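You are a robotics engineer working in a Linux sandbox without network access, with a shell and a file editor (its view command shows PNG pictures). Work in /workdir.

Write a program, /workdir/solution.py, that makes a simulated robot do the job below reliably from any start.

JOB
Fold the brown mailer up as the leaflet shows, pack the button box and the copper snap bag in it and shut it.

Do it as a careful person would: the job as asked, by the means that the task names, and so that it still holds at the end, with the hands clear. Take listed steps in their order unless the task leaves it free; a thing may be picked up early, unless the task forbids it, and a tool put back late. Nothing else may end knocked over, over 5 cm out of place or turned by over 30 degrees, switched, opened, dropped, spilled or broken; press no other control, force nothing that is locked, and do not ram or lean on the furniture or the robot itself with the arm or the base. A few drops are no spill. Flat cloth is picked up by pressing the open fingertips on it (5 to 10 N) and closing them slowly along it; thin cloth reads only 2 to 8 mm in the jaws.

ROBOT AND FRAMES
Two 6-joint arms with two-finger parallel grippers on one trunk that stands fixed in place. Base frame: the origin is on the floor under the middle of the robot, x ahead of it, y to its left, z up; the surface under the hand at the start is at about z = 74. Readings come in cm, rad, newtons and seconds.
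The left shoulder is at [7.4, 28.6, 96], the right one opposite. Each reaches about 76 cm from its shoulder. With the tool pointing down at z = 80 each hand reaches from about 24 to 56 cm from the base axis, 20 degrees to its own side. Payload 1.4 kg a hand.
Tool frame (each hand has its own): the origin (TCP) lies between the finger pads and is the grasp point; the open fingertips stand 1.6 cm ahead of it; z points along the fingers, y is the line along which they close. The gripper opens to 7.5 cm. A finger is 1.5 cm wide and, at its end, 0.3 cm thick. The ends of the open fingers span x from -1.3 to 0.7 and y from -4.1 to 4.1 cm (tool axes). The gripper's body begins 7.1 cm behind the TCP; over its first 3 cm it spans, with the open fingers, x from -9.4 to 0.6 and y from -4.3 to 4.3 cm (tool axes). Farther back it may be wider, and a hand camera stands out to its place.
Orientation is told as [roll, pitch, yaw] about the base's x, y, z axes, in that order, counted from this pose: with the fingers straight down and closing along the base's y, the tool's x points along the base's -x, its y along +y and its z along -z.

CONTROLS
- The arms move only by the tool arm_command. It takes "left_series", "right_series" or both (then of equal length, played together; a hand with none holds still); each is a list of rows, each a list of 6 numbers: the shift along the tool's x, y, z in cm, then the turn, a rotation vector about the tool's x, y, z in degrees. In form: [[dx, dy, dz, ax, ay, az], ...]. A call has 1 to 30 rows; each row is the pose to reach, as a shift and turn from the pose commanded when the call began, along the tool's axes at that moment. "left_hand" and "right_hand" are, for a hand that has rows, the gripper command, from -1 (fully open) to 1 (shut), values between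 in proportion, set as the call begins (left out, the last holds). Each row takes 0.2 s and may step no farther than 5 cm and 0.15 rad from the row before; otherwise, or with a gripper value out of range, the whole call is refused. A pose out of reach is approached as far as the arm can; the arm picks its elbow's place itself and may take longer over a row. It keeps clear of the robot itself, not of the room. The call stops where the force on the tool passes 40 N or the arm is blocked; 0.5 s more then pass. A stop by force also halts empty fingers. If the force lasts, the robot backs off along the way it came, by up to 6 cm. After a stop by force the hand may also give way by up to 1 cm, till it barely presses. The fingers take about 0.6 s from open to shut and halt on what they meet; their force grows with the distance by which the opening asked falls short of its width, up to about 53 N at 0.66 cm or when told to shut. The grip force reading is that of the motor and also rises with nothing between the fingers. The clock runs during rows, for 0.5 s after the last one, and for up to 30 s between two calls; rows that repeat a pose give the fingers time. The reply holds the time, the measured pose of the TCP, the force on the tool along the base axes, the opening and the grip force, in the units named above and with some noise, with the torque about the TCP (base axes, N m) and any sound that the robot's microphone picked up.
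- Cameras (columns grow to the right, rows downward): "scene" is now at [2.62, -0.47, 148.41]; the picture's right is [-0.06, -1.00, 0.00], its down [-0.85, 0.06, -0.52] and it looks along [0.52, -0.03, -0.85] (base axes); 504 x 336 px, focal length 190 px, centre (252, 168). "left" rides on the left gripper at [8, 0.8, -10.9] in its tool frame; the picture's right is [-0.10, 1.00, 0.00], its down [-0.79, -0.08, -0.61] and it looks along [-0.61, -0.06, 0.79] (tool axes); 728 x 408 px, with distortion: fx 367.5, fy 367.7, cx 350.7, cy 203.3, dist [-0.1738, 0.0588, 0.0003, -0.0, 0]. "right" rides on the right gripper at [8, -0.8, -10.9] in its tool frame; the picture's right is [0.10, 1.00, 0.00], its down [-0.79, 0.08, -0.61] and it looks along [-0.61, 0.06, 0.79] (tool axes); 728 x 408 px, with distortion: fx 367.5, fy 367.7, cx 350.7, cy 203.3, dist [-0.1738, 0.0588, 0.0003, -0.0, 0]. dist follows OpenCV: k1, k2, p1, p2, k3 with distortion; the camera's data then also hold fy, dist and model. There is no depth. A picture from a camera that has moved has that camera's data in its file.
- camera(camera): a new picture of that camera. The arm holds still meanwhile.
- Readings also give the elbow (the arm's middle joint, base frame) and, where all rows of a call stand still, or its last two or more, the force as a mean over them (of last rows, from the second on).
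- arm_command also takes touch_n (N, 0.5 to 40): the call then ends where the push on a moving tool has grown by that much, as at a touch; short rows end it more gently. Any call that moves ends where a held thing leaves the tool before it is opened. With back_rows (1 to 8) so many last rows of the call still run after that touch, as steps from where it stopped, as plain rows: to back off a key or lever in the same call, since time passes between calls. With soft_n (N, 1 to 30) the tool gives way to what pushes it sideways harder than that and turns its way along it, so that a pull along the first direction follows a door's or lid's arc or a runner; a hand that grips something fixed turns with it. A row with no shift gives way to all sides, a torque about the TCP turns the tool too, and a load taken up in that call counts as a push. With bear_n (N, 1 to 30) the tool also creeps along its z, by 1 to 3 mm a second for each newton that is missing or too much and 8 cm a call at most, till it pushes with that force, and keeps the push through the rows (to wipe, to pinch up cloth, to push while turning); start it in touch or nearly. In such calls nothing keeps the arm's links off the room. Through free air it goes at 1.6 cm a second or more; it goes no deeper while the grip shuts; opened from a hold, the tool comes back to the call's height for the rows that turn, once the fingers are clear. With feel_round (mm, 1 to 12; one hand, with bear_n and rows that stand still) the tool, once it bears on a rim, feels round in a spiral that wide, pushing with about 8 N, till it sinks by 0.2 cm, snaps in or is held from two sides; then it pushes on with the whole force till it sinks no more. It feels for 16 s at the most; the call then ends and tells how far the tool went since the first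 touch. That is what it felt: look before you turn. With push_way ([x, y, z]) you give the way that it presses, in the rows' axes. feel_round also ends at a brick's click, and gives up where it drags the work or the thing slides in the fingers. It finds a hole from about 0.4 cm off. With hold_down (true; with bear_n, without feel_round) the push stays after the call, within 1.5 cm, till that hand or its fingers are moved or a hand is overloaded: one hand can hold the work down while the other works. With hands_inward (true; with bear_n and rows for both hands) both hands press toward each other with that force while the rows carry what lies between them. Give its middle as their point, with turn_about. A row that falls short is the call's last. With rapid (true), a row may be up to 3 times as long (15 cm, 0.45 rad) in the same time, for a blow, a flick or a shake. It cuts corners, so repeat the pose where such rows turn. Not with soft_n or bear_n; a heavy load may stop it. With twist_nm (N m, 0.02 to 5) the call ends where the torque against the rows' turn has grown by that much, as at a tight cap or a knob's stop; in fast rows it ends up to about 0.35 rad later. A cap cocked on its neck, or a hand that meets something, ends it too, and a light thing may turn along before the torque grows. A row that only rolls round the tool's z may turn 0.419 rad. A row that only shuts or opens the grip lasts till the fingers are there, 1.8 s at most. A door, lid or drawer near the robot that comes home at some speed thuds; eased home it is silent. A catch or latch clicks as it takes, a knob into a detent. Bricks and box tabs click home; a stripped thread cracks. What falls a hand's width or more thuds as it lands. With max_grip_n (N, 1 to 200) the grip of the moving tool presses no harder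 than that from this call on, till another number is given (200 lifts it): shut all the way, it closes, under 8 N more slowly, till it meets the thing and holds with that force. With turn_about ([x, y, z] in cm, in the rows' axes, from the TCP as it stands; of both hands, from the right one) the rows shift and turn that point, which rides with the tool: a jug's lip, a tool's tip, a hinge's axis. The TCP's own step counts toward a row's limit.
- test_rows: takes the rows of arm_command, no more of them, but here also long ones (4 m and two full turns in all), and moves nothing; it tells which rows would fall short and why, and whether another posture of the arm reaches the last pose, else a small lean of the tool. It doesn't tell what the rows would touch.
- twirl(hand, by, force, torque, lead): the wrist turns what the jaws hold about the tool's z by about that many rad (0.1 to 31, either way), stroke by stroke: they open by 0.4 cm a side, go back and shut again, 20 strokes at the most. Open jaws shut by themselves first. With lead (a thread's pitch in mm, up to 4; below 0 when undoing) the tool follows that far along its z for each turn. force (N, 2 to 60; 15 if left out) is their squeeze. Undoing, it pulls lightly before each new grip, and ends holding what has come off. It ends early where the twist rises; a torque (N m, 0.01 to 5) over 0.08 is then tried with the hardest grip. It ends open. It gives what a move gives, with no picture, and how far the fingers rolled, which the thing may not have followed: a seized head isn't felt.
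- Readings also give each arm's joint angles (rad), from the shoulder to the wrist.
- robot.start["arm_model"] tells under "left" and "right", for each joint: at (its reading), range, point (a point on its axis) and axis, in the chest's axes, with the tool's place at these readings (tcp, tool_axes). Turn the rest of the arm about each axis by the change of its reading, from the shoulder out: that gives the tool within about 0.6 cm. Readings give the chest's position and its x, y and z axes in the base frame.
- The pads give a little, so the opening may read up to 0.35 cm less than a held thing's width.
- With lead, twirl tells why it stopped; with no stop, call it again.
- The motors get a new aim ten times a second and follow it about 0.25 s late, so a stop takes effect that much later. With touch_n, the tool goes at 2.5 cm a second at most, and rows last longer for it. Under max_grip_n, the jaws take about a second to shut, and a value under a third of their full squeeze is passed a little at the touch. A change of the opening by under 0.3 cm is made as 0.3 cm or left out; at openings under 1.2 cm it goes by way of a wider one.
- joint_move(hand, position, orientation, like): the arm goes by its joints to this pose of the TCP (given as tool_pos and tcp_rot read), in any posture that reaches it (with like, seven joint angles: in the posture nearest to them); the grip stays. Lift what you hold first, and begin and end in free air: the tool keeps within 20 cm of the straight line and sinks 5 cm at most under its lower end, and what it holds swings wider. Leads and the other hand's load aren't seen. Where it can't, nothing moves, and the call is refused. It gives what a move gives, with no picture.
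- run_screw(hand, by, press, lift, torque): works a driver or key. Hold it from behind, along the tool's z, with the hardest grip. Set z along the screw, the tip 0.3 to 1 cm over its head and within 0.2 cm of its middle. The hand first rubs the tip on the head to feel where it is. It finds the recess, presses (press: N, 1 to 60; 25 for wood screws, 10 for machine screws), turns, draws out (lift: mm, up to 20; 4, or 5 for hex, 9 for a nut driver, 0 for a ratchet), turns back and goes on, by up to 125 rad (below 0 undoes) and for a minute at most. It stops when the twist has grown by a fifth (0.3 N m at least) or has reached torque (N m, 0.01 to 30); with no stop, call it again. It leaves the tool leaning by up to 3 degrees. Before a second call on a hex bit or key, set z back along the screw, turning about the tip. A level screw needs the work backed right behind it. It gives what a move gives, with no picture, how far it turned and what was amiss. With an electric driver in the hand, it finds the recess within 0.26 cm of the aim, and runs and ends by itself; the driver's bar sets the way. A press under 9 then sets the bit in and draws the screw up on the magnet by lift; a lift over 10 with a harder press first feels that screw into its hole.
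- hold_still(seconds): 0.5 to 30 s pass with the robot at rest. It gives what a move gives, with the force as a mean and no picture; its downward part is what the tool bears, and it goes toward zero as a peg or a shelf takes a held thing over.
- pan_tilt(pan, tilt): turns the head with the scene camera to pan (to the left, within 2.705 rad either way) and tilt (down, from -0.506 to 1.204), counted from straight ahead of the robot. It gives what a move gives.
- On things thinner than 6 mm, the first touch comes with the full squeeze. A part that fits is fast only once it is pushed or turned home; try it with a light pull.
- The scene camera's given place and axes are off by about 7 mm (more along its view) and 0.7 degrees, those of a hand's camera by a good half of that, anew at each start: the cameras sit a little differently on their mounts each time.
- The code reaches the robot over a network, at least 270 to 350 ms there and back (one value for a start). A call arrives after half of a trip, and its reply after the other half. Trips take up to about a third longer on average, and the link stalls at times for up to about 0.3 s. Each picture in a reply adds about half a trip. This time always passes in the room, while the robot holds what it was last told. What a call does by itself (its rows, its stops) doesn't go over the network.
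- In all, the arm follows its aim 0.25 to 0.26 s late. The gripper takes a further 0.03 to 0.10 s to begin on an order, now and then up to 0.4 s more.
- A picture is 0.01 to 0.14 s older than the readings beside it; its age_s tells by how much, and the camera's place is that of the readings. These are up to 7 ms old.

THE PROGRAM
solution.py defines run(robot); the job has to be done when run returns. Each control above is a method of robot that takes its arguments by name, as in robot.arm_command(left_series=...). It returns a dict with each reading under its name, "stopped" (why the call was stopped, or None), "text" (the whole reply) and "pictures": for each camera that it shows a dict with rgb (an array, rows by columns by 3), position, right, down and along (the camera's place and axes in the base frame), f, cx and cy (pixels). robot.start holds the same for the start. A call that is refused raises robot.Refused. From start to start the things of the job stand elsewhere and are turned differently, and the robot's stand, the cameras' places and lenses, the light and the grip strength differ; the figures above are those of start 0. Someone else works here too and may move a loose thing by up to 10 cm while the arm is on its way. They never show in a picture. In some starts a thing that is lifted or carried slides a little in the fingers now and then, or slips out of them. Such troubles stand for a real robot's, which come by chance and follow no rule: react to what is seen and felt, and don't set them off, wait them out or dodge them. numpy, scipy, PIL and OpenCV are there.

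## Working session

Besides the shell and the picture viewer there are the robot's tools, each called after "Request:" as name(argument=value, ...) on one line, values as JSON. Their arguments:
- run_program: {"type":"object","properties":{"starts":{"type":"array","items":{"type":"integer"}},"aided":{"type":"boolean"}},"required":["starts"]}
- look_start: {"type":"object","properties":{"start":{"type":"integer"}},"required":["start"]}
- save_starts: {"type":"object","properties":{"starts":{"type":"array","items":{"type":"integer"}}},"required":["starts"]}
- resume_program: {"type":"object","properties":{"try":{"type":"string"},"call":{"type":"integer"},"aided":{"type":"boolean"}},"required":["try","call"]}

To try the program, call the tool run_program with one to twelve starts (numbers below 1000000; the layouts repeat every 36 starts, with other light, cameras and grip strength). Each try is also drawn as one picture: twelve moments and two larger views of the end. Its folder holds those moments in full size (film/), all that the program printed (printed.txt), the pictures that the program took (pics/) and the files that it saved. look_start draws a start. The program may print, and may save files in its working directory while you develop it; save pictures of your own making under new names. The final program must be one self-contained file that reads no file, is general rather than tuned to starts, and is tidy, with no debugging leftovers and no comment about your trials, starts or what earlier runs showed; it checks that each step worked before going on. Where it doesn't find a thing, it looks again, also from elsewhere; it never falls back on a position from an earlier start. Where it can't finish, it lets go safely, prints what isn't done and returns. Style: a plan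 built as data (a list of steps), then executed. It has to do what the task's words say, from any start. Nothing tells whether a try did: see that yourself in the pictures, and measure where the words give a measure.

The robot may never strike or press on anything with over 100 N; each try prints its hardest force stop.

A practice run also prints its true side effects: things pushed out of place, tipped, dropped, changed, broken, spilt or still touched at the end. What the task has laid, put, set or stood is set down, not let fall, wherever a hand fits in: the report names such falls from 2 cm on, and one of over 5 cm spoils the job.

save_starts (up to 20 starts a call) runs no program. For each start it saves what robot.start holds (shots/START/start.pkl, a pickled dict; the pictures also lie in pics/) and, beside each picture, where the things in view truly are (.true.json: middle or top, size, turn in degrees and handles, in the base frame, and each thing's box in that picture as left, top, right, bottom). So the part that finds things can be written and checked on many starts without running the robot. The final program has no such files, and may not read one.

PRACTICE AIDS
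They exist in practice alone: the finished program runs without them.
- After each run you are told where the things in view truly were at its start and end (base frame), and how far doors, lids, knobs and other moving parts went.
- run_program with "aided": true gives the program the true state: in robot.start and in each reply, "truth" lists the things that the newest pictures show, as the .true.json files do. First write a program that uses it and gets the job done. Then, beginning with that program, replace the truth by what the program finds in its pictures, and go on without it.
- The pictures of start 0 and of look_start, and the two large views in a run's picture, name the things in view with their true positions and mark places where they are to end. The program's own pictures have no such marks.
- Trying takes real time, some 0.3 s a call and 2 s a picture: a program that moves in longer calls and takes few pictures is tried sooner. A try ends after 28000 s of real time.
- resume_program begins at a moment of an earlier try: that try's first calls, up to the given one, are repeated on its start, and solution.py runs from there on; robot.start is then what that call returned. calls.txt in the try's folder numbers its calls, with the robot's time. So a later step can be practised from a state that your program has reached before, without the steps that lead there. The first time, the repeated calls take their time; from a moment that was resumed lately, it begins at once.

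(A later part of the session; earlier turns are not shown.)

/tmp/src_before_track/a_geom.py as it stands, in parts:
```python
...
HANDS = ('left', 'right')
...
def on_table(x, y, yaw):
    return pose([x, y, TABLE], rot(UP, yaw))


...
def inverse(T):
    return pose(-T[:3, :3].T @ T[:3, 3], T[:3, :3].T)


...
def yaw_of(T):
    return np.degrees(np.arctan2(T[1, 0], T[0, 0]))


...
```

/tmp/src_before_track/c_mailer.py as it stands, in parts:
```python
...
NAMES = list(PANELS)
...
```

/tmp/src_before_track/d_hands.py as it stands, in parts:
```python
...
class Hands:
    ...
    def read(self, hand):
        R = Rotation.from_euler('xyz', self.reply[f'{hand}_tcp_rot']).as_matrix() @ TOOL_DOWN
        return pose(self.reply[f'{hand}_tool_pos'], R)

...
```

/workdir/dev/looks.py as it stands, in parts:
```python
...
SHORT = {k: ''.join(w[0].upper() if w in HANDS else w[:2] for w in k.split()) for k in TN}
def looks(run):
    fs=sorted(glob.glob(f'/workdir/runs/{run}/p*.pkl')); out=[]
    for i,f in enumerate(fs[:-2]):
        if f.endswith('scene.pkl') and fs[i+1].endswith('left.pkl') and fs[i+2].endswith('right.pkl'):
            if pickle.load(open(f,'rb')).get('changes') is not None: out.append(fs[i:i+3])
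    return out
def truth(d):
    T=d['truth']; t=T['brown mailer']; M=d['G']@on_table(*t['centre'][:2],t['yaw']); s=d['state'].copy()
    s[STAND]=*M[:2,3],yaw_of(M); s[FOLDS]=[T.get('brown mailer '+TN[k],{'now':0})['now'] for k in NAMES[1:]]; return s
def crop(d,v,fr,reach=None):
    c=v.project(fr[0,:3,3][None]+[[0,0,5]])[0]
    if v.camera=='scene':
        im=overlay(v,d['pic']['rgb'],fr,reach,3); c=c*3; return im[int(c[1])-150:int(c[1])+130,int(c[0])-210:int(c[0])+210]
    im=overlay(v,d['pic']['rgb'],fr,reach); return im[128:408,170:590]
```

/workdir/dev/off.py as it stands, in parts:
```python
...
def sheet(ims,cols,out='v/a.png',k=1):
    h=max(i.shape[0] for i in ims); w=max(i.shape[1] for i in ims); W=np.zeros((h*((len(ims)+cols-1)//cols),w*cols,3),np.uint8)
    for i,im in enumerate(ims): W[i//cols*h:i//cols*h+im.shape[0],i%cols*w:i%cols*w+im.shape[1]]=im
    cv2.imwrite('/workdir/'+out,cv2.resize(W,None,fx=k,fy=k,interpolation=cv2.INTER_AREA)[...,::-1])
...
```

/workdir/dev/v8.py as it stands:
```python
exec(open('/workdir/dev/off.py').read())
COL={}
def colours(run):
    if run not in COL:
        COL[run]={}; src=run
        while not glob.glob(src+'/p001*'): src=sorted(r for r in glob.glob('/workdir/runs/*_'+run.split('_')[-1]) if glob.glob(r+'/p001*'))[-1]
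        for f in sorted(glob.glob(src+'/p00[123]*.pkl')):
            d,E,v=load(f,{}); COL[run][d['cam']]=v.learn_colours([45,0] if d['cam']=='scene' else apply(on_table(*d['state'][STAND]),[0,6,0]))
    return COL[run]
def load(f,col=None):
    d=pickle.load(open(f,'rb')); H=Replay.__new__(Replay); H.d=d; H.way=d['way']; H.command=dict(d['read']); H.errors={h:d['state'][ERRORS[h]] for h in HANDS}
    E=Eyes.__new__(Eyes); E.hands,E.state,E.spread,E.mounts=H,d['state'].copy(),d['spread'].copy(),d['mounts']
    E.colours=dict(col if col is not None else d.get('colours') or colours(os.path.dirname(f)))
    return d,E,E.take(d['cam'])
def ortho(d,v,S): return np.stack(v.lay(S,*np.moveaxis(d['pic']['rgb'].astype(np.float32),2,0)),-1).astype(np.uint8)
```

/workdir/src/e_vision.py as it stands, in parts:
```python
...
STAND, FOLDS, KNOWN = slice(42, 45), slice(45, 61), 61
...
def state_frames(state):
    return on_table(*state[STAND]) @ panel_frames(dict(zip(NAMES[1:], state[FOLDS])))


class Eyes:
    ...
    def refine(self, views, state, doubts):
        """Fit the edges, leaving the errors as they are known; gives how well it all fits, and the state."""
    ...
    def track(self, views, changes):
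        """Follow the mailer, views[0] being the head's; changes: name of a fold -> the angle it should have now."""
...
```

Request:
run_program(starts=[36,39,48,60,41,52], aided=true)

```text
start 36: the program ran to its end; ended at 905 s after 413 calls; force stops 0; side effects: none; picture: runs/094_start36/film.png
truly, at the start (base frame, cm): brown mailer middle [50.9, -8.9, 74.1], turned 96.0 degrees; button box middle [39.8, -39.4, 74.9], turned 35.0 degrees; brown mailer inside top [50.5, -9.0, 74.3], turned 96.0 degrees; copper snap bag middle [42.7, 19.9, 74.9], turned -64.0 degrees; brown mailer right lid wing middle [33.6, -0.8, 74.1], turned to 0.0 degrees (shut 90.0, open 0.0); brown mailer right back ear middle [41.7, 0.9, 74.1], turned to 0.0 degrees (shut 90.0, open 0.0); brown mailer right inner wall middle [48.8, 9.6, 74.1], turned to -0.0 degrees (shut 90.0, open 0.0); brown mailer tuck flap middle [27.1, -11.5, 74.1], turned to -0.0 degrees (shut 90.0, open 0.0); brown mailer right wall top middle [49.2, 6.3, 74.1], turned to -0.0 degrees (shut 90.0, open 0.0); brown mailer left lid wing middle [35.8, -20.6, 74.1], turned to 0.0 degrees (shut 90.0, open 0.0); brown mailer right outer wall middle [49.6, 2.9, 74.1], turned to -0.0 degrees (shut 90.0, open 0.0); brown mailer lid middle [34.7, -10.7, 74.1], turned to -0.0 degrees (shut 90.0, open 0.0); brown mailer back wall middle [42.7, -9.8, 74.1], turned to -0.0 degrees (shut 90.0, open 0.0); brown mailer left back ear middle [44.0, -20.5, 74.1], turned to 0.0 degrees (shut 90.0, open 0.0); brown mailer right front ear middle [57.7, 2.7, 74.1], turned to -0.0 degrees (shut 90.0, open 0.0); brown mailer left outer wall middle [52.2, -20.7, 74.1], turned to -0.0 degrees (shut 90.0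, open 0.0)
truly, at the end (base frame, cm): brown mailer middle [42.3, 0.3, 74.1], turned -92.0 degrees; button box middle [42.2, -2.3, 75.2], turned -1.0 degrees; brown mailer inside top [42.7, 0.3, 74.3], turned -92.0 degrees; copper snap bag middle [42.2, 4.1, 75.4]; brown mailer right lid wing middle [45.1, -7.2, 85.3], turned to 96.9 degrees (shut 90.0, open 0.0); brown mailer left lid wing middle [45.5, 8.1, 85.3], turned to 87.0 degrees (shut 90.0, open 0.0); brown mailer tuck flap middle [45.5, 0.3, 91.9], turned to 51.4 degrees (shut 90.0, open 0.0); brown mailer right wall top middle [42.0, -8.2, 80.3], turned to 89.9 degrees (shut 90.0, open 0.0); brown mailer left wall top middle [42.5, 8.9, 80.2], turned to 91.2 degrees (shut 90.0, open 0.0); brown mailer right outer wall middle [42.0, -8.5, 77.2], turned to 89.5 degrees (shut 90.0, open 0.0); brown mailer right inner wall middle [42.1, -7.8, 77.3], turned to 89.4 degrees (shut 90.0, open 0.0); brown mailer left outer wall middle [42.5, 9.2, 77.2], turned to 89.5 degrees (shut 90.0, open 0.0); brown mailer left inner wall middle [42.5, 8.5, 77.3], turned to 88.1 degrees (shut 90.0, open 0.0); brown mailer lid middle [47.5, 0.2, 85.2], turned to -1.1 degrees (shut 90.0, open 0.0); brown mailer front wall middle [37.1, 0.5, 77.2], turned to 89.8 degrees (shut 90.0, open 0.0); brown mailer back wall middle [47.4, 0.2, 77.2], turned to 90.1 degrees (shut 90.0, open 0.0)
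truly, parts that move: brown mailer right lid wing turns from 90 (shut) to 0 (open) degrees: 0 at the start, 0 to 166.7 on the way, 96.9 at the end; brown mailer right back ear turns from 90 (shut) to 0 (open) degrees: 0 at the start, -23.9 to 151.5 on the way, 89.4 at the end; brown mailer right inner wall turns from 90 (shut) to 0 (open) degrees: -0 at the start, -0 to 119.4 on the way, 89.4 at the end; brown mailer tuck flap turns from 90 (shut) to 0 (open) degrees: -0 at the start, -0 to 108.5 on the way, 51.4 at the end; brown mailer right wall top turns from 90 (shut) to 0 (open) degrees: -0 at the start, -0.1 to 99.6 on the way, 89.9 at the end; brown mailer left lid wing turns from 90 (shut) to 0 (open) degrees: 0 at the start, 0 to 149.8 on the way, 87 at the end; brown mailer right outer wall turns from 90 (shut) to 0 (open) degrees: -0 at the start, -0 to 90.4 on the way, 89.5 at the end; brown mailer lid turns from 90 (shut) to 0 (open) degrees: -0 at the start, -8.7 to 10.1 on the way, -1.1 at the end
[20] edge 33 far 74 M 51.5,-9.2,96.2 G 0.6,-0.3,0.2
Stopped: could not turn the box to face the robot.  Not done: shut the lid; press the lid home.
last: [413] turn box to face robot:  off 2.2,-16.7,22.7 {'Lwi': -96} the front wall is out of reach t=904

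start 39: the program ran to its end; ended at 800 s after 381 calls; force stops 0; side effects: none; picture: runs/094_start39/film.png
truly, at the start (base frame, cm): brown mailer middle [30.9, 4.5, 74.1], turned -61.0 degrees; button box middle [43.1, -25.6, 74.9], turned 154.0 degrees; brown mailer inside top [31.3, 4.7, 74.3], turned -61.0 degrees; copper snap bag middle [36.7, 31.6, 74.9], turned 73.0 degrees; brown mailer right front ear middle [29.2, -8.8, 74.1], turned to -0.0 degrees (shut 90.0, open 0.0); brown mailer right outer wall middle [36.8, -5.8, 74.1], turned to -0.0 degrees (shut 90.0, open 0.0); brown mailer right wall top middle [38.4, -8.8, 74.1], turned to -0.0 degrees (shut 90.0, open 0.0); brown mailer right inner wall middle [40.0, -11.7, 74.1], turned to -0.0 degrees (shut 90.0, open 0.0); brown mailer front wall middle [23.8, 0.5, 74.1], turned to 0.0 degrees (shut 90.0, open 0.0); brown mailer right back ear middle [43.2, -0.9, 74.1], turned to 0.0 degrees (shut 90.0, open 0.0); brown mailer back wall middle [38.1, 8.6, 74.1], turned to -0.0 degrees (shut 90.0, open 0.0); brown mailer right lid wing middle [50.0, 3.8, 74.1], turned to 0.0 degrees (shut 90.0, open 0.0); brown mailer left front ear middle [18.6, 10.0, 74.1], turned to -0.0 degrees (shut 90.0, open 0.0); brown mailer lid middle [45.1, 12.5, 74.1], turned to -0.0 degrees (shut 90.0, open 0.0); brown mailer left outer wall middle [25.1, 14.9, 74.1], turned to -0.0 degrees (shut 90.0, open 0.0); brown mailer left back ear middle [32.7, 17.8, 74.1], turned to 0.0 degrees (shut 90.0, open 0.0)
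truly, at the end (base frame, cm): brown mailer middle [27.3, -19.9, 79.3], turned -37.0 degrees; button box middle [30.1, -20.5, 78.0], turned -127.0 degrees; brown mailer inside top [27.4, -19.8, 78.9], turned -37.0 degrees; copper snap bag middle [27.9, -12.8, 75.3]; brown mailer front wall middle [29.1, -17.5, 84.5], turned to 90.3 degrees (shut 90.0, open 0.0); brown mailer right inner wall middle [35.8, -22.2, 79.3], turned to 91.6 degrees (shut 90.0, open 0.0); brown mailer right outer wall middle [36.3, -22.7, 79.3], turned to 89.5 degrees (shut 90.0, open 0.0); brown mailer right wall top middle [37.8, -20.1, 79.3], turned to 87.8 degrees (shut 90.0, open 0.0); brown mailer left wall top middle [24.2, -9.9, 79.3], turned to 89.6 degrees (shut 90.0, open 0.0); brown mailer left outer wall middle [22.1, -12.2, 79.3], turned to 89.5 degrees (shut 90.0, open 0.0); brown mailer right lid wing middle [40.1, -15.5, 76.4], turned to 91.7 degrees (shut 90.0, open 0.0); brown mailer back wall middle [29.2, -17.4, 74.1], turned to 89.5 degrees (shut 90.0, open 0.0); brown mailer tuck flap middle [37.6, -6.2, 76.7], turned to 67.9 degrees (shut 90.0, open 0.0); brown mailer lid middle [34.0, -11.0, 74.1], turned to -0.0 degrees (shut 90.0, open 0.0); brown mailer left lid wing middle [26.0, -5.0, 74.2], turned to 0.9 degrees (shut 90.0, open 0.0); teal thread cone middle [36.5, -49.2, 79.6], turned 120.0 degrees
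truly, parts that move: brown mailer right front ear turns from 90 (shut) to 0 (open) degrees: -0 at the start, -30.1 to 144.9 on the way, 89.4 at the end; brown mailer right outer wall turns from 90 (shut) to 0 (open) degrees: -0 at the start, -0 to 90.4 on the way, 89.5 at the end; brown mailer right wall top turns from 90 (shut) to 0 (open) degrees: -0 at the start, -0 to 99.3 on the way, 87.8 at the end; brown mailer right inner wall turns from 90 (shut) to 0 (open) degrees: -0 at the start, -0 to 119.5 on the way, 91.6 at the end; brown mailer front wall turns from 90 (shut) to 0 (open) degrees: 0 at the start, 0 to 149.1 on the way, 90.3 at the end; brown mailer right back ear turns from 90 (shut) to 0 (open) degrees: 0 at the start, -23.8 to 139.1 on the way, 89.4 at the end; brown mailer back wall turns from 90 (shut) to 0 (open) degrees: -0 at the start, -0.1 to 146.4 on the way, 89.5 at the end; brown mailer right lid wing turns from 90 (shut) to 0 (open) degrees: 0 at the start, 0 to 157.9 on the way, 91.7 at the end
[20] edge 21 far 63 M 29.9,4.7,-60.4 G -1.0,0.2,0.6
Stopped: could not turn the box to face the robot.  Not done: shut the lid; press the lid home.
last: [381] turn box to face robot:  off -4.7,7.2,-65.1 {'li': -7, 'Rwi': -92} the front wall is out of reach t=800

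start 48: the program ran to its end; ended at 896 s after 397 calls; force stops 0; side effects: order box lid is still touched; order box flap is still touched; picture: runs/094_start48/film.png
truly, at the start (base frame, cm): brown mailer middle [46.1, -0.3, 74.1], turned 101.0 degrees; button box middle [53.2, -28.8, 74.9], turned 8.0 degrees; brown mailer inside top [45.8, -0.4, 74.3], turned 101.0 degrees; copper snap bag middle [34.0, 31.4, 74.9], turned 3.0 degrees; brown mailer left lid wing middle [32.2, -13.2, 74.1], turned to 0.0 degrees (shut 90.0, open 0.0); brown mailer lid middle [30.2, -3.5, 74.1], turned to -0.0 degrees (shut 90.0, open 0.0); brown mailer left back ear middle [40.4, -12.4, 74.1], turned to 0.0 degrees (shut 90.0, open 0.0); brown mailer tuck flap middle [22.7, -5.0, 74.1], turned to -0.0 degrees (shut 90.0, open 0.0); brown mailer back wall middle [38.1, -1.9, 74.1], turned to -0.0 degrees (shut 90.0, open 0.0); brown mailer right back ear middle [36.1, 8.6, 74.1], turned to 0.0 degrees (shut 90.0, open 0.0); brown mailer right lid wing middle [28.3, 6.2, 74.1], turned to 0.0 degrees (shut 90.0, open 0.0); brown mailer left outer wall middle [48.5, -12.0, 74.1], turned to -0.0 degrees (shut 90.0, open 0.0); brown mailer right inner wall middle [42.5, 17.9, 74.1], turned to -0.0 degrees (shut 90.0, open 0.0); brown mailer right wall top middle [43.1, 14.7, 74.1], turned to -0.0 degrees (shut 90.0, open 0.0); brown mailer left wall top middle [49.1, -15.3, 74.1], turned to -0.0 degrees (shut 90.0, open 0.0); brown mailer right outer wall middle [43.8, 11.4, 74.1], turned to -0.0 degrees (shut 90.0, open 0.0)
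truly, at the end (base frame, cm): brown mailer middle [28.7, -13.0, 92.3], turned -132.0 degrees; button box middle [27.4, -15.2, 93.1], turned -39.0 degrees; brown mailer inside top [29.0, -13.3, 92.4], turned -132.0 degrees; copper snap bag middle [31.4, -10.1, 93.9]; brown mailer lid middle [33.8, -18.5, 102.0], turned to 4.7 degrees (shut 90.0, open 0.0); brown mailer tuck flap middle [33.7, -18.7, 104.3], turned to 172.0 degrees (shut 90.0, open 0.0); brown mailer right lid wing middle [27.1, -22.6, 101.8], turned to 96.1 degrees (shut 90.0, open 0.0); brown mailer back wall middle [32.9, -17.0, 94.1], turned to 88.6 degrees (shut 90.0, open 0.0); brown mailer right wall top middle [23.8, -20.6, 97.6], turned to 85.5 degrees (shut 90.0, open 0.0); brown mailer right back ear middle [25.6, -21.9, 93.9], turned to 89.4 degrees (shut 90.0, open 0.0); brown mailer right inner wall middle [23.7, -19.7, 94.8], turned to 93.8 degrees (shut 90.0, open 0.0); brown mailer right outer wall middle [23.2, -20.2, 94.7], turned to 89.5 degrees (shut 90.0, open 0.0); brown mailer left lid wing middle [37.6, -11.0, 103.0], turned to 77.2 degrees (shut 90.0, open 0.0); brown mailer front wall middle [25.3, -10.4, 96.5], turned to 90.0 degrees (shut 90.0, open 0.0); brown mailer left wall top middle [35.1, -8.0, 98.9], turned to 94.8 degrees (shut 90.0, open 0.0); brown mailer left inner wall middle [34.5, -7.6, 95.9], turned to 84.5 degrees (shut 90.0, open 0.0)
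truly, parts that move: brown mailer left lid wing turns from 90 (shut) to 0 (open) degrees: 0 at the start, -0.1 to 135.5 on the way, 77.2 at the end; brown mailer lid turns from 90 (shut) to 0 (open) degrees: -0 at the start, -8 to 27.8 on the way, 4.7 at the end; brown mailer left back ear turns from 90 (shut) to 0 (open) degrees: 0 at the start, -19.9 to 134.9 on the way, 89.4 at the end; brown mailer tuck flap turns from 90 (shut) to 0 (open) degrees: -0 at the start, -0 to 172 on the way, 172 at the end; brown mailer back wall turns from 90 (shut) to 0 (open) degrees: -0 at the start, -0 to 144.9 on the way, 88.6 at the end; brown mailer right back ear turns from 90 (shut) to 0 (open) degrees: 0 at the start, -19.9 to 148.8 on the way, 89.4 at the end; brown mailer right lid wing turns from 90 (shut) to 0 (open) degrees: 0 at the start, -0.1 to 164.3 on the way, 96.1 at the end; brown mailer left outer wall turns from 90 (shut) to 0 (open) degrees: -0 at the start, -0 to 90.4 on the way, 89.6 at the end
[20] edge 23 far 68 M 45.3,0.5,102.0 G -0.8,0.8,1.0
The mailer is folded, packed and shut.
last: [397] press lid home: 5 172 off -7.4,11.6,74.0 {'li': 88, 'tu': -83, 'Lto': -5, 'Lin': 5, 'Lwi': 5, 'Rin': -4}  t=896

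start 60: the program ran to its end; ended at 806 s after 365 calls; force stops 0; side effects: none; picture: runs/094_start60/film.png
truly, at the start (base frame, cm): brown mailer middle [45.8, -5.1, 74.1], turned -87.0 degrees; button box middle [59.3, -34.9, 74.9], turned 127.0 degrees; brown mailer inside top [46.2, -5.1, 74.3], turned -87.0 degrees; copper snap bag middle [69.8, 17.9, 74.9], turned -75.0 degrees; knurled mast rod middle [41.5, -61.0, 81.0], turned -90.0 degrees; plain mast rod middle [41.5, -66.5, 81.0], turned -90.0 degrees; peg block middle [41.5, -66.0, 75.2], turned -90.0 degrees; teal thread cone middle [51.5, -59.2, 79.6], turned 120.0 degrees; black thumb nut middle [41.5, -71.5, 76.1], turned -90.0 degrees; orange thread cone middle [51.5, -68.5, 79.6], turned -20.0 degrees; purple thread cone middle [61.0, -59.2, 79.6], turned 50.0 degrees; yellow thread cone middle [61.0, -68.5, 79.6], turned -90.0 degrees; brown mailer right inner wall middle [46.7, -23.7, 74.1], turned to -0.0 degrees (shut 90.0, open 0.0); brown mailer left inner wall middle [44.8, 13.4, 74.1], turned to -0.0 degrees (shut 90.0, open 0.0); brown mailer right wall top middle [46.6, -20.4, 74.1], turned to -0.0 degrees (shut 90.0, open 0.0)
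truly, at the end (base frame, cm): brown mailer right wall top middle [42.7, -9.5, 80.3], turned to 88.9 degrees (shut 90.0, open 0.0); brown mailer left wall top middle [43.2, 7.5, 80.2], turned to 90.6 degrees (shut 90.0, open 0.0); brown mailer right outer wall middle [42.7, -9.9, 77.2], turned to 89.5 degrees (shut 90.0, open 0.0); brown mailer right lid wing middle [42.9, -8.6, 77.8], turned to 93.9 degrees (shut 90.0, open 0.0); brown mailer right inner wall middle [42.7, -9.2, 77.3], turned to 90.4 degrees (shut 90.0, open 0.0); brown mailer left outer wall middle [43.2, 7.8, 77.2], turned to 89.5 degrees (shut 90.0, open 0.0); brown mailer left lid wing middle [43.3, 6.7, 77.8], turned to 89.0 degrees (shut 90.0, open 0.0); brown mailer left inner wall middle [43.2, 7.1, 77.3], turned to 88.7 degrees (shut 90.0, open 0.0); brown mailer lid middle [43.0, -1.0, 80.0], turned to 91.4 degrees (shut 90.0, open 0.0); brown mailer front wall middle [37.8, -0.9, 77.2], turned to 89.2 degrees (shut 90.0, open 0.0); brown mailer tuck flap middle [38.1, -0.9, 77.1], turned to 88.1 degrees (shut 90.0, open 0.0); brown mailer back wall middle [48.0, -1.2, 77.2], turned to 91.2 degrees (shut 90.0, open 0.0)
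truly, parts that move: brown mailer right inner wall turns from 90 (shut) to 0 (open) degrees: -0 at the start, -0 to 119.4 on the way, 90.4 at the end; brown mailer left inner wall turns from 90 (shut) to 0 (open) degrees: -0 at the start, -0.1 to 119.3 on the way, 88.7 at the end; brown mailer right wall top turns from 90 (shut) to 0 (open) degrees: -0 at the start, -0 to 99.6 on the way, 88.9 at the end; brown mailer left wall top turns from 90 (shut) to 0 (open) degrees: -0 at the start, -0.1 to 99.7 on the way, 90.6 at the end; brown mailer left front ear turns from 90 (shut) to 0 (open) degrees: -0 at the start, -28 to 146.3 on the way, 89.4 at the end; brown mailer right front ear turns from 90 (shut) to 0 (open) degrees: -0 at the start, -28 to 146.6 on the way, 89.4 at the end; brown mailer right outer wall turns from 90 (shut) to 0 (open) degrees: -0 at the start, -0 to 90.4 on the way, 89.5 at the end; brown mailer front wall turns from 90 (shut) to 0 (open) degrees: 0 at the start, 0 to 148.6 on the way, 89.2 at the end
[20] edge 33 far 77 M 44.8,-5.3,-86.9 G -1.0,-0.2,0.1
The mailer is folded, packed and shut.
last: [365] press lid home: 91 88 off -0.0,0.0,0.5 {'li': 5, 'tu': -5}  t=806

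start 41: the program ran to its end; ended at 1020 s after 453 calls; force stops 1, the hardest at 40 N; side effects: none; picture: runs/094_start41/film.png
truly, at the start (base frame, cm): brown mailer middle [34.9, -5.5, 74.1], turned -85.0 degrees; button box middle [51.0, -26.6, 74.9], turned -111.0 degrees; brown mailer inside top [35.3, -5.4, 74.3], turned -85.0 degrees; copper snap bag middle [45.7, 20.9, 74.9], turned -175.0 degrees; knurled mast rod middle [31.5, -61.0, 81.0], turned -90.0 degrees; plain mast rod middle [31.5, -66.5, 81.0], turned -90.0 degrees; teal thread cone middle [41.5, -59.2, 79.6], turned 120.0 degrees; peg block middle [31.5, -66.0, 75.2], turned -90.0 degrees; orange thread cone middle [41.5, -68.5, 79.6], turned -20.0 degrees; black thumb nut middle [31.5, -71.5, 76.1], turned -90.0 degrees; purple thread cone middle [51.0, -59.2, 79.6], turned 50.0 degrees; yellow thread cone middle [51.0, -68.5, 79.6], turned -90.0 degrees; brown mailer left inner wall middle [33.3, 13.1, 74.1], turned to -0.0 degrees (shut 90.0, open 0.0); brown mailer right inner wall middle [36.5, -24.0, 74.1], turned to -0.0 degrees (shut 90.0, open 0.0); brown mailer left wall top middle [33.6, 9.8, 74.1], turned to -0.0 degrees (shut 90.0, open 0.0); brown mailer right wall top middle [36.3, -20.7, 74.1], turned to -0.0 degrees (shut 90.0, open 0.0)
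truly, at the end (base frame, cm): brown mailer right wall top middle [41.4, -10.0, 80.2], turned to 91.8 degrees (shut 90.0, open 0.0); brown mailer left wall top middle [42.1, 7.0, 80.3], turned to 82.2 degrees (shut 90.0, open 0.0); brown mailer right outer wall middle [41.4, -10.3, 77.2], turned to 89.6 degrees (shut 90.0, open 0.0); brown mailer right lid wing middle [41.6, -9.1, 77.8], turned to 92.5 degrees (shut 90.0, open 0.0); brown mailer right inner wall middle [41.5, -9.6, 77.3], turned to 87.5 degrees (shut 90.0, open 0.0); brown mailer left outer wall middle [42.2, 7.3, 77.2], turned to 89.6 degrees (shut 90.0, open 0.0); brown mailer left lid wing middle [42.2, 6.2, 77.8], turned to 89.1 degrees (shut 90.0, open 0.0); brown mailer left inner wall middle [42.1, 6.6, 77.4], turned to 97.0 degrees (shut 90.0, open 0.0); brown mailer lid middle [41.8, -1.5, 80.0], turned to 91.4 degrees (shut 90.0, open 0.0); brown mailer front wall middle [36.6, -1.3, 77.2], turned to 89.2 degrees (shut 90.0, open 0.0); brown mailer tuck flap middle [36.9, -1.3, 77.1], turned to 88.1 degrees (shut 90.0, open 0.0); brown mailer back wall middle [46.9, -1.7, 77.2], turned to 91.2 degrees (shut 90.0, open 0.0)
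truly, parts that move: brown mailer left inner wall turns from 90 (shut) to 0 (open) degrees: -0 at the start, -0.1 to 119.4 on the way, 97 at the end; brown mailer right inner wall turns from 90 (shut) to 0 (open) degrees: -0 at the start, -0 to 114.7 on the way, 87.5 at the end; brown mailer left wall top turns from 90 (shut) to 0 (open) degrees: -0 at the start, -0.1 to 99.7 on the way, 82.2 at the end; brown mailer right wall top turns from 90 (shut) to 0 (open) degrees: -0 at the start, -0 to 99.4 on the way, 91.8 at the end; brown mailer left outer wall turns from 90 (shut) to 0 (open) degrees: -0 at the start, -0 to 90.4 on the way, 89.6 at the end; brown mailer right front ear turns from 90 (shut) to 0 (open) degrees: -0 at the start, -42.4 to 144.1 on the way, 89.4 at the end; brown mailer right outer wall turns from 90 (shut) to 0 (open) degrees: -0 at the start, -0 to 90.4 on the way, 89.6 at the end; brown mailer right back ear turns from 90 (shut) to 0 (open) degrees: 0 at the start, -27.8 to 141.2 on the way, 89.4 at the end
[20] edge 25 far 69 M 34.6,-5.2,-84.7 G -0.3,0.3,0.3
The mailer is folded, packed and shut.
last: [453] press lid home: 91 88 off 0.2,0.0,-0.0 {'Lto': 7, 'Lin': -8}  t=1020

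start 52: the program ran to its end; ended at 438 s after 213 calls; force stops 0; side effects: none; picture: runs/094_start52/film.png
truly, at the start (base frame, cm): brown mailer middle [47.3, -5.1, 74.1], turned 88.0 degrees; button box middle [42.5, -48.0, 74.9], turned 4.0 degrees; brown mailer inside top [46.9, -5.0, 74.3], turned 88.0 degrees; copper snap bag middle [29.1, 17.0, 74.9], turned 180.0 degrees; knurled mast rod middle [26.5, -61.0, 81.0], turned -90.0 degrees; plain mast rod middle [26.5, -66.5, 81.0], turned -90.0 degrees; teal thread cone middle [36.5, -59.2, 79.6], turned 120.0 degrees; orange thread cone middle [36.5, -68.5, 79.6], turned -20.0 degrees; brown mailer right lid wing middle [31.4, 5.4, 74.1], turned to 0.0 degrees (shut 90.0, open 0.0); peg block middle [26.5, -66.0, 75.2], turned -90.0 degrees; brown mailer tuck flap middle [23.4, -4.3, 74.1], turned to -0.0 degrees (shut 90.0, open 0.0); brown mailer lid middle [31.1, -4.5, 74.1], turned to -0.0 degrees (shut 90.0, open 0.0); black thumb nut middle [26.5, -71.5, 76.1], turned -90.0 degrees; purple thread cone middle [46.0, -59.2, 79.6], turned 50.0 degrees; brown mailer right back ear middle [39.6, 5.9, 74.1], turned to 0.0 degrees (shut 90.0, open 0.0); brown mailer back wall middle [39.1, -4.8, 74.1], turned to -0.0 degrees (shut 90.0, open 0.0)
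truly, at the end (base frame, cm): brown mailer middle [47.3, -5.1, 74.1], turned 88.0 degrees; button box middle [42.5, -48.0, 74.9], turned 4.0 degrees; brown mailer inside top [46.9, -5.0, 74.3], turned 88.0 degrees; copper snap bag middle [23.3, 10.7, 74.9], turned 178.0 degrees; brown mailer left lid wing middle [30.8, -14.5, 74.1], turned to 0.0 degrees (shut 90.0, open 0.0); brown mailer left back ear middle [38.9, -15.5, 74.1], turned to 0.0 degrees (shut 90.0, open 0.0); brown mailer right lid wing middle [31.4, 5.4, 74.1], turned to 0.0 degrees (shut 90.0, open 0.0); brown mailer left wall top middle [46.8, -20.3, 74.1], turned to -0.0 degrees (shut 90.0, open 0.0); brown mailer left outer wall middle [47.0, -17.0, 74.1], turned to -0.0 degrees (shut 90.0, open 0.0); brown mailer lid middle [31.1, -4.5, 74.1], turned to -0.0 degrees (shut 90.0, open 0.0); brown mailer left inner wall middle [46.7, -23.6, 74.1], turned to -0.0 degrees (shut 90.0, open 0.0); brown mailer right back ear middle [39.6, 5.9, 74.1], turned to 0.0 degrees (shut 90.0, open 0.0); brown mailer back wall middle [39.1, -4.8, 74.1], turned to -0.0 degrees (shut 90.0, open 0.0); brown mailer right inner wall middle [47.9, 13.5, 74.1], turned to -0.0 degrees (shut 90.0, open 0.0); brown mailer tuck flap middle [23.4, -4.3, 74.1], turned to -0.0 degrees (shut 90.0, open 0.0); brown mailer right wall top middle [47.8, 10.2, 74.1], turned to -0.0 degrees (shut 90.0, open 0.0)
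truly, parts that move: brown mailer right lid wing turns from 90 (shut) to 0 (open) degrees: 0 at the start, 0 to 0 on the way, 0 at the end; brown mailer tuck flap turns from 90 (shut) to 0 (open) degrees: -0 at the start, -0 to -0 on the way, -0 at the end; brown mailer lid turns from 90 (shut) to 0 (open) degrees: -0 at the start, -0 to -0 on the way, -0 at the end; brown mailer right back ear turns from 90 (shut) to 0 (open) degrees: 0 at the start, 0 to 0 on the way, 0 at the end; brown mailer back wall turns from 90 (shut) to 0 (open) degrees: -0 at the start, -0 to -0 on the way, -0 at the end; brown mailer right inner wall turns from 90 (shut) to 0 (open) degrees: -0 at the start, -0 to -0 on the way, -0 at the end; brown mailer left lid wing turns from 90 (shut) to 0 (open) degrees: 0 at the start, 0 to 0 on the way, 0 at the end; brown mailer left inner wall turns from 90 (shut) to 0 (open) degrees: -0 at the start, -0 to -0 on the way, -0 at the end
[20] edge 19 far 61 M 46.5,-4.9,88.1 G -0.8,0.2,0.1
Stopped: could not move the copper snap bag out of the way.  Not done: lay the blank sideways; fold the front and back walls up; fold the left ears in; fold the right ears in; roll the right wall in; roll the left wall in; pack the button box; pack the copper snap bag; shut the lid; press the lid home.
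last: [213] move copper snap bag o:   the copper snap bag was not made out from near t=438
```

```bash
cd /workdir; for s in 36 39 48; do echo == $s; cut -c1-130 runs/094_start$s/steps.txt; done
```

```text
== 36
[31] move copper snap bag o:   
[40] lay blank sideways:  off 0.1,0.0,0.2  
[49] lay blank sideways:  off 0.1,-0.0,-0.4  
[60] lift tuck flap: 14 off 0.1,-0.1,-0.7  
[71] lift front wall: 10 off 0.1,-0.1,-0.7  
[82] lift front wall: 17 off 0.2,-0.0,-0.5  
[103] fold front and back wa: 89 87 -11 -14 -11 -14 off 2.0,0.0,-0.4 {'Lbaea': 15, 'Lfrea': 8, 'Rbaea': 8} 
[115] turn box to face robot:  off 0.1,-0.0,-0.5 {'Lbaea': 15, 'Lfrea': 5, 'Rbaea': 7} 
[127] turn box to face robot:  off -0.0,-0.3,-0.6 {'Lbaea': 11, 'Rbaea': 4} 
[149] fold left ears in: 84 79 off 0.0,-0.2,-0.5  
[171] fold right ears in: 84 89 off 0.0,-0.2,-0.7  
[190] fold right wall up: 49 53 off 0.0,-0.2,-0.1  
[212] roll right wall in: 90 91 88 off 0.0,-0.4,-0.2  
[231] fold left wall up: 48 54 off -0.1,-0.3,0.0  
[253] roll left wall in: 90 92 88 off -0.0,-0.1,-0.4  
[272] pack button box:  off -0.0,-0.2,-0.6  
[291] pack copper snap bag:  off -0.0,-0.1,-0.5  
[313] fold right wing and tu: 45 97 off 0.0,-0.1,-0.2  
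[330] fold right wing and tu: 61 97 off -0.0,-0.0,-0.6 {'tu': -19} 
[342] turn box to face robot:  off 0.1,-0.1,-0.6 {'tu': -19} 
[359] fold right wing and tu: 64 97 off 0.0,-0.1,-0.1 {'tu': -19} 
[371] fold right wing and tu: 64 97 off 0.0,-0.1,-0.5 {'tu': -14} 
[388] fold left wing: 87 off 1.0,-13.0,2.9 {'Lwi': -96} 
[393] turn box to face robot:  off 3.1,-16.8,23.5 {'Lwi': -96} the front wall is out of reach
[398] turn box to face robot:  off 3.1,-16.4,28.5 {'Lwi': -96} the front wall is out of reach
[403] turn box to face robot:  off 3.3,-16.5,27.7 {'Lwi': -96} the front wall is out of reach
[408] turn box to face robot:  off 2.8,-16.6,29.3 {'Lwi': -96} the front wall is out of reach
[413] turn box to face robot:  off 2.2,-16.7,22.7 {'Lwi': -96} the front wall is out of reach
== 39
[31] move button box out of:   
[46] move copper snap bag o:   
[56] lay blank sideways:  off -0.1,-0.0,0.1  
[67] lift tuck flap: 8 off -0.0,-0.1,0.0  
[78] lift tuck flap: 24 off 0.0,-0.1,-0.1  
[89] lift front wall: 12 off 0.0,-0.1,0.1  
[100] lift front wall: 23 off -0.0,-0.2,-0.6  
[121] fold front and back wa: 89 87 -11 -14 -11 -14 off 0.0,-0.0,0.2  
[133] turn box to face robot:  off 0.0,-0.1,-0.5  
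[145] turn box to face robot:  off 0.0,-0.2,-0.2  
[167] fold left ears in: 86 83 off 0.1,-0.1,-0.5  
[189] fold right ears in: 84 81 off 0.0,-0.1,-0.1  
[208] fold right wall up: 48 55 off 0.1,-0.0,-0.5  
[231] roll right wall in: 90 88 91 off 0.1,-0.1,-0.5  
[250] fold left wall up: 49 56 off -0.0,-0.0,-0.1  
[272] roll left wall in: 90 90 90 off -0.1,-0.0,-0.1  
[291] pack button box:  off -0.0,0.0,-0.1  
[314] pack copper snap bag:  off 0.0,0.0,-0.0  
[336] fold right wing and tu: 58 92 off -0.5,5.3,9.5 {'tu': 5, 'Rwi': -92} 
[348] turn box to face robot:  off -0.8,9.6,6.8 {'Rwi': -92} 
[361] turn box to face robot:  off -3.7,7.3,-73.1 {'li': -4, 'tu': -6, 'Rwi': -92} 
[366] turn box to face robot:  off -4.7,7.0,-63.6 {'li': -5, 'tu': -6, 'Rwi': -92} the front wall is out of reach
[371] turn box to face robot:  off -4.5,7.3,-64.2 {'li': -5, 'tu': -6, 'Rwi': -92} the front wall is out of reach
[376] turn box to face robot:  off -4.8,7.7,-63.6 {'li': -5, 'tu': -4, 'Rwi': -92} the front wall is out of reach
[381] turn box to face robot:  off -4.7,7.2,-65.1 {'li': -7, 'Rwi': -92} the front wall is out of reach
== 48
[31] move copper snap bag o:   
[40] lay blank sideways:  off 0.2,-0.1,-0.7  
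[49] lay blank sideways:  off 0.1,-0.2,-0.1  
[60] lift tuck flap: 15 off 0.2,-0.2,-0.1  
[71] lift front wall: 3 off 0.1,-0.2,-0.2  
[82] lift front wall: 20 off 0.2,-0.2,-0.3  
[103] fold front and back wa: 84 86 -9 -1 -9 -1 off 0.1,0.0,-0.3  
[115] turn box to face robot:  off 0.1,-0.0,0.1  
[127] turn box to face robot:  off -0.0,-0.2,-0.6  
[149] fold left ears in: 85 78 off -0.0,-0.2,-0.6  
[171] fold right ears in: 86 87 off -0.1,-0.2,-0.4  
[190] fold right wall up: 49 50 off -0.1,-0.4,-0.7  
[212] roll right wall in: 90 86 93 off -0.0,-0.4,-1.1  
[231] fold left wall up: 48 50 off -0.1,-0.3,-0.6 {'Lto': 4, 'Lbaea': -5} 
[253] roll left wall in: 90 88 91 off -0.0,-0.2,0.0  
[265] turn box to face robot:  off -0.1,-0.2,-0.5  
[288] pack button box:  off 0.0,-0.2,-0.7  
[307] pack copper snap bag:  off 0.0,-0.2,-0.6  
[329] fold right wing and tu: 44 96 off -0.1,-0.0,-0.6 {'Rin': -4} 
[341] fold right wing and tu: 44 96 off -0.1,0.0,0.2  
[358] fold right wing and tu: 59 96 off -0.1,-0.0,-0.2 {'tu': -12, 'Rin': -4} 
[375] fold left wing: 79 off -0.1,-0.0,0.3 {'Rin': -4} 
[388] shut lid: 2 172 off -6.9,10.7,63.6 {'li': 88, 'tu': -83, 'Lto': -5, 'Lin': 5, 'Lwi': 5, 'Rin': -4} 
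[397] press lid home: 5 172 off -7.4,11.6,74.0 {'li': 88, 'tu': -83, 'Lto': -5, 'Lin': 5, 'Lwi': 5, 'Rin': -4} 
```

```bash
cd /workdir && for s in 60 41 52; do echo == $s; cut -c1-130 runs/094_start$s/steps.txt; done; grep seek runs/094_start52/log.txt | head -30
```

```text
== 60
[29] lay blank sideways:  off -0.1,0.2,-0.0  
[40] move copper snap bag o:   
[49] lay blank sideways:  off 0.0,0.1,0.1  
[60] lift tuck flap: 8 off 0.0,0.0,0.1  
[71] lift tuck flap: 23 off 0.0,-0.0,-0.4  
[82] lift front wall: 10 off 0.0,-0.0,-0.3  
[93] lift front wall: 17 off 0.0,0.0,-0.3  
[114] fold front and back wa: 89 87 -11 -13 -11 -13 off -0.0,0.1,-0.5  
[126] turn box to face robot:  off -0.0,0.1,0.2  
[138] turn box to face robot:  off -0.1,0.2,-0.5  
[160] fold left ears in: 86 82 off 0.0,0.1,-0.2  
[182] fold right ears in: 86 80 off -0.1,0.1,0.0  
[201] fold right wall up: 48 52 off -0.0,0.0,-0.6  
[223] roll right wall in: 90 90 90 off -0.0,0.1,0.3  
[242] fold left wall up: 49 56 off -0.1,0.0,-0.2  
[264] roll left wall in: 90 91 88 off -0.1,0.2,-0.2  
[284] pack button box:  off -0.0,0.1,-0.1  
[304] pack copper snap bag:  off -0.1,0.1,-0.2  
[326] fold right wing and tu: 57 94 off 0.0,0.1,0.2  
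[343] fold left wing: 88 off -0.0,0.2,-0.3  
[356] shut lid: 76 101 off -0.0,0.1,-0.1 {'tu': -16} 
[365] press lid home: 91 88 off -0.0,0.0,0.5 {'li': 5, 'tu': -5} 
== 41
[31] move button box out of:   
[42] move copper snap bag o:   
[52] lay blank sideways:  off -0.0,-0.0,0.3  
[63] lift tuck flap: 17 off -0.0,-0.1,0.3  
[74] lift front wall: 14 off -0.1,-0.1,0.3  
[85] lift front wall: 26 off -0.0,-0.0,0.5  
[106] fold front and back wa: 91 88 -13 -20 -13 -20 off -0.1,-0.0,0.4  
[118] turn box to face robot:  off -0.1,-0.0,0.2  
[130] turn box to face robot:  off -0.0,-0.2,-0.1  
[152] fold left ears in: 86 83 off -0.0,-0.2,-0.3  
[174] fold right ears in: 84 82 off 0.0,-0.1,0.3  
[193] fold right wall up: 48 54 off 0.1,-0.2,-0.2  
[215] roll right wall in: 90 93 86 off 0.1,-0.2,-0.6  
[234] fold left wall up: 48 54 off -0.1,-0.3,-0.0  
[256] roll left wall in: 90 82 97 off 0.0,-0.2,-0.1 {'Lto': 7, 'Lin': -7} 
[275] pack button box:  off 0.0,-0.2,-0.3 {'Lto': 7, 'Lin': -7} 
[306] pack copper snap bag:  off -0.0,-0.2,0.0 {'Lto': 7, 'Lin': -7} 
[328] fold right wing and tu: 56 93 off 0.1,-0.0,0.2 {'tu': -14, 'Lto': 7, 'Lin': -7} 
[345] fold right wing and tu: 64 93 off -0.0,-0.1,0.0 {'tu': -22, 'Lto': 7, 'Lin': -7} 
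[362] fold right wing and tu: 65 93 off -0.0,0.0,0.8 {'tu': -23, 'Lto': 7, 'Lin': -7, 'Rwi': 4} 
[379] fold right wing and tu: 65 93 off 0.0,0.0,1.0 {'tu': -24, 'Lto': 7, 'Lin': -7} 
[396] fold right wing and tu: 65 93 off 0.0,-0.0,-0.4 {'tu': -24, 'Lto': 7, 'Lin': -7} 
[413] fold right wing and tu: 65 93 off 0.0,-0.1,0.4 {'tu': -15, 'Lto': 7, 'Lin': -7} 
[430] fold left wing: 89 off -0.0,-0.1,0.0 {'Lto': 7, 'Lin': -7} 
[444] shut lid: 86 94 off 0.0,-0.1,-0.3 {'li': 5, 'tu': -5, 'Lto': 7, 'Lin': -7} 
[453] press lid home: 91 88 off 0.2,0.0,-0.0 {'Lto': 7, 'Lin': -8} 
== 52
[25] move button box out of:   
[32] move copper snap bag o:   the copper snap bag is out of reach
[68] move copper snap bag o:   the copper snap bag was not made out from near
[104] move copper snap bag o:   the copper snap bag was not made out from near
[141] move copper snap bag o:   the copper snap bag was not made out from near
[176] move copper snap bag o:   the copper snap bag was not made out from near
[213] move copper snap bag o:   the copper snap bag was not made out from near
   seek button box scene 0.52 60.0,7.5 -90 off 17.5,55.5 -94
   seek copper snap bag scene 0.51 28.0,17.0 -90 off -1.1,0.0 0
   seek button box scene 0.57 42.0,-46.5 -6 off 0.3,1.3 -10
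   seek button box scene 0.74 41.5,-47.0 15 off -0.2,0.8 11
   seek copper snap bag left 0.48 28.3,17.5 -96 off 0.1,0.3 -6
   seek copper snap bag left 0.25 25.3,14.7 13 off 2.9,3.8 105
   seek copper snap bag left 0.44 23.3,12.5 68 off 0.9,1.6 160
   seek copper snap bag left 0.30 23.3,11.3 -105 off 0.9,0.5 -13
   seek copper snap bag scene 0.42 22.5,10.5 -96 off 0.1,-0.4 -4
   seek copper snap bag scene 0.43 22.5,10.5 -96 off 0.1,-0.4 -4
   seek copper snap bag left 0.35 18.5,-48.0 180 off -3.9,-58.9 -88
   seek copper snap bag right 0.65 22.5,10.5 -96 off 0.1,-0.4 -4
   seek copper snap bag left 0.28 18.0,15.5 146 off -4.4,4.6 -122
   seek copper snap bag scene 0.42 22.5,10.5 -96 off 0.1,-0.4 -4
   seek copper snap bag scene 0.43 22.5,10.5 -96 off 0.1,-0.4 -4
   seek copper snap bag left 0.35 18.5,-48.0 180 off -3.9,-58.9 -88
   seek copper snap bag right 0.65 22.5,11.0 -88 off 0.1,0.1 4
   seek copper snap bag left 0.27 19.8,10.8 180 off -2.6,-0.0 -88
   seek copper snap bag scene 0.43 22.5,10.5 -96 off 0.1,-0.4 -4
   seek copper snap bag scene 0.44 22.5,10.5 -96 off 0.1,-0.4 -4
   seek copper snap bag left 0.34 18.5,-48.0 180 off -3.9,-58.9 -88
   seek copper snap bag right 0.64 22.5,10.5 -96 off 0.1,-0.4 -4
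   seek copper snap bag left 0.28 18.0,15.5 146 off -4.4,4.6 -122
   seek copper snap bag scene 0.43 22.5,10.5 -96 off 0.1,-0.4 -4
   seek copper snap bag scene 0.43 22.5,10.5 -98 off 0.1,-0.4 -6
   seek copper snap bag left 0.36 18.5,-48.0 180 off -3.9,-58.9 -88
   seek copper snap bag right 0.64 22.5,11.0 -96 off 0.1,0.1 -4
   seek copper snap bag left 0.29 22.8,11.2 -90 off 0.4,0.3 2
   seek copper snap bag scene 0.43 22.5,10.5 -96 off 0.1,-0.4 -4
   seek copper snap bag scene 0.43 22.5,10.5 -96 off 0.1,-0.4 -4
```

```bash
cd /workdir && cat > dev/w9.py <<'E'
# w9.py run k[,k..] : replay a look from the state it began with; overlay
exec(open('/workdir/dev/looks.py').read())
f1=lambda v:','.join(f'{x:.1f}' for x in v)
def errs(est,s,lim):
    off=inverse(on_table(*s[STAND]))@on_table(*est[STAND]); e=dict(zip(NAMES[1:],(est-s)[FOLDS]))
    for h in HANDS: e[h+' inner']+=e.pop(h+' top')
    return np.r_[off[:2,3],yaw_of(off)],{SHORT[k]:round(v) for k,v in e.items() if abs(v)>lim*(2 if 'ear' in k or 'inner' in k else 1)}
ims=[]
for a in sys.argv[1:]:
    run,k=a.split(':'); fs=looks(run)[int(k)]; X3=[load(f) for f in fs]; d,E,_=X3[2]; s=truth(d); V=[x[2] for x in X3]
    E.track(V,d['changes']); print(a,d['tag'],errs(E.state,s,4),[(round(a),f1(errs(b,s,12)[0]),errs(b,s,12)[1]) for a,b in E.found],' '.join(f'{v.found}/{v.expected}' for v in V),'true worth',E.refine(V,s.copy(),np.full(KNOWN,2.))[0])
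    ims+=[crop(x[0],x[2],state_frames(E.state),.3) for x in X3]
    for x in X3:
        d2=dict(x[0]); c=np.clip(x[2].card*127+128,0,255).astype(np.uint8); d2['pic']=dict(rgb=np.dstack([c]*3)); ims.append(crop(d2,x[2],state_frames(s)))
sheet(ims,3)
E
python3 dev/w9.py 094_start36:-6 094_start39:-7
```

```text
094_start36:-6 fold the left wing (array([  1.03, -13.  ,   2.92]), {'Lwi': -96}) [(-524, '1.0,-13.0,2.9', {'Lwi': -96}), (-553, '1.9,-12.9,1.4', {'Lwi': -93})] 56/209 44/325 38/274 true worth 493.83024697419137
094_start39:-7 fold the right wing and the tuck flap (array([-0.47,  5.36,  9.49]), {'tu': 5, 'Rwi': -92}) [(21, '-0.1,9.3,-2.2', {'Rwi': -78}), (24, '-0.5,5.4,9.5', {'Rwi': -92})] 110/269 60/264 67/263 true worth 613.0310867109099
```

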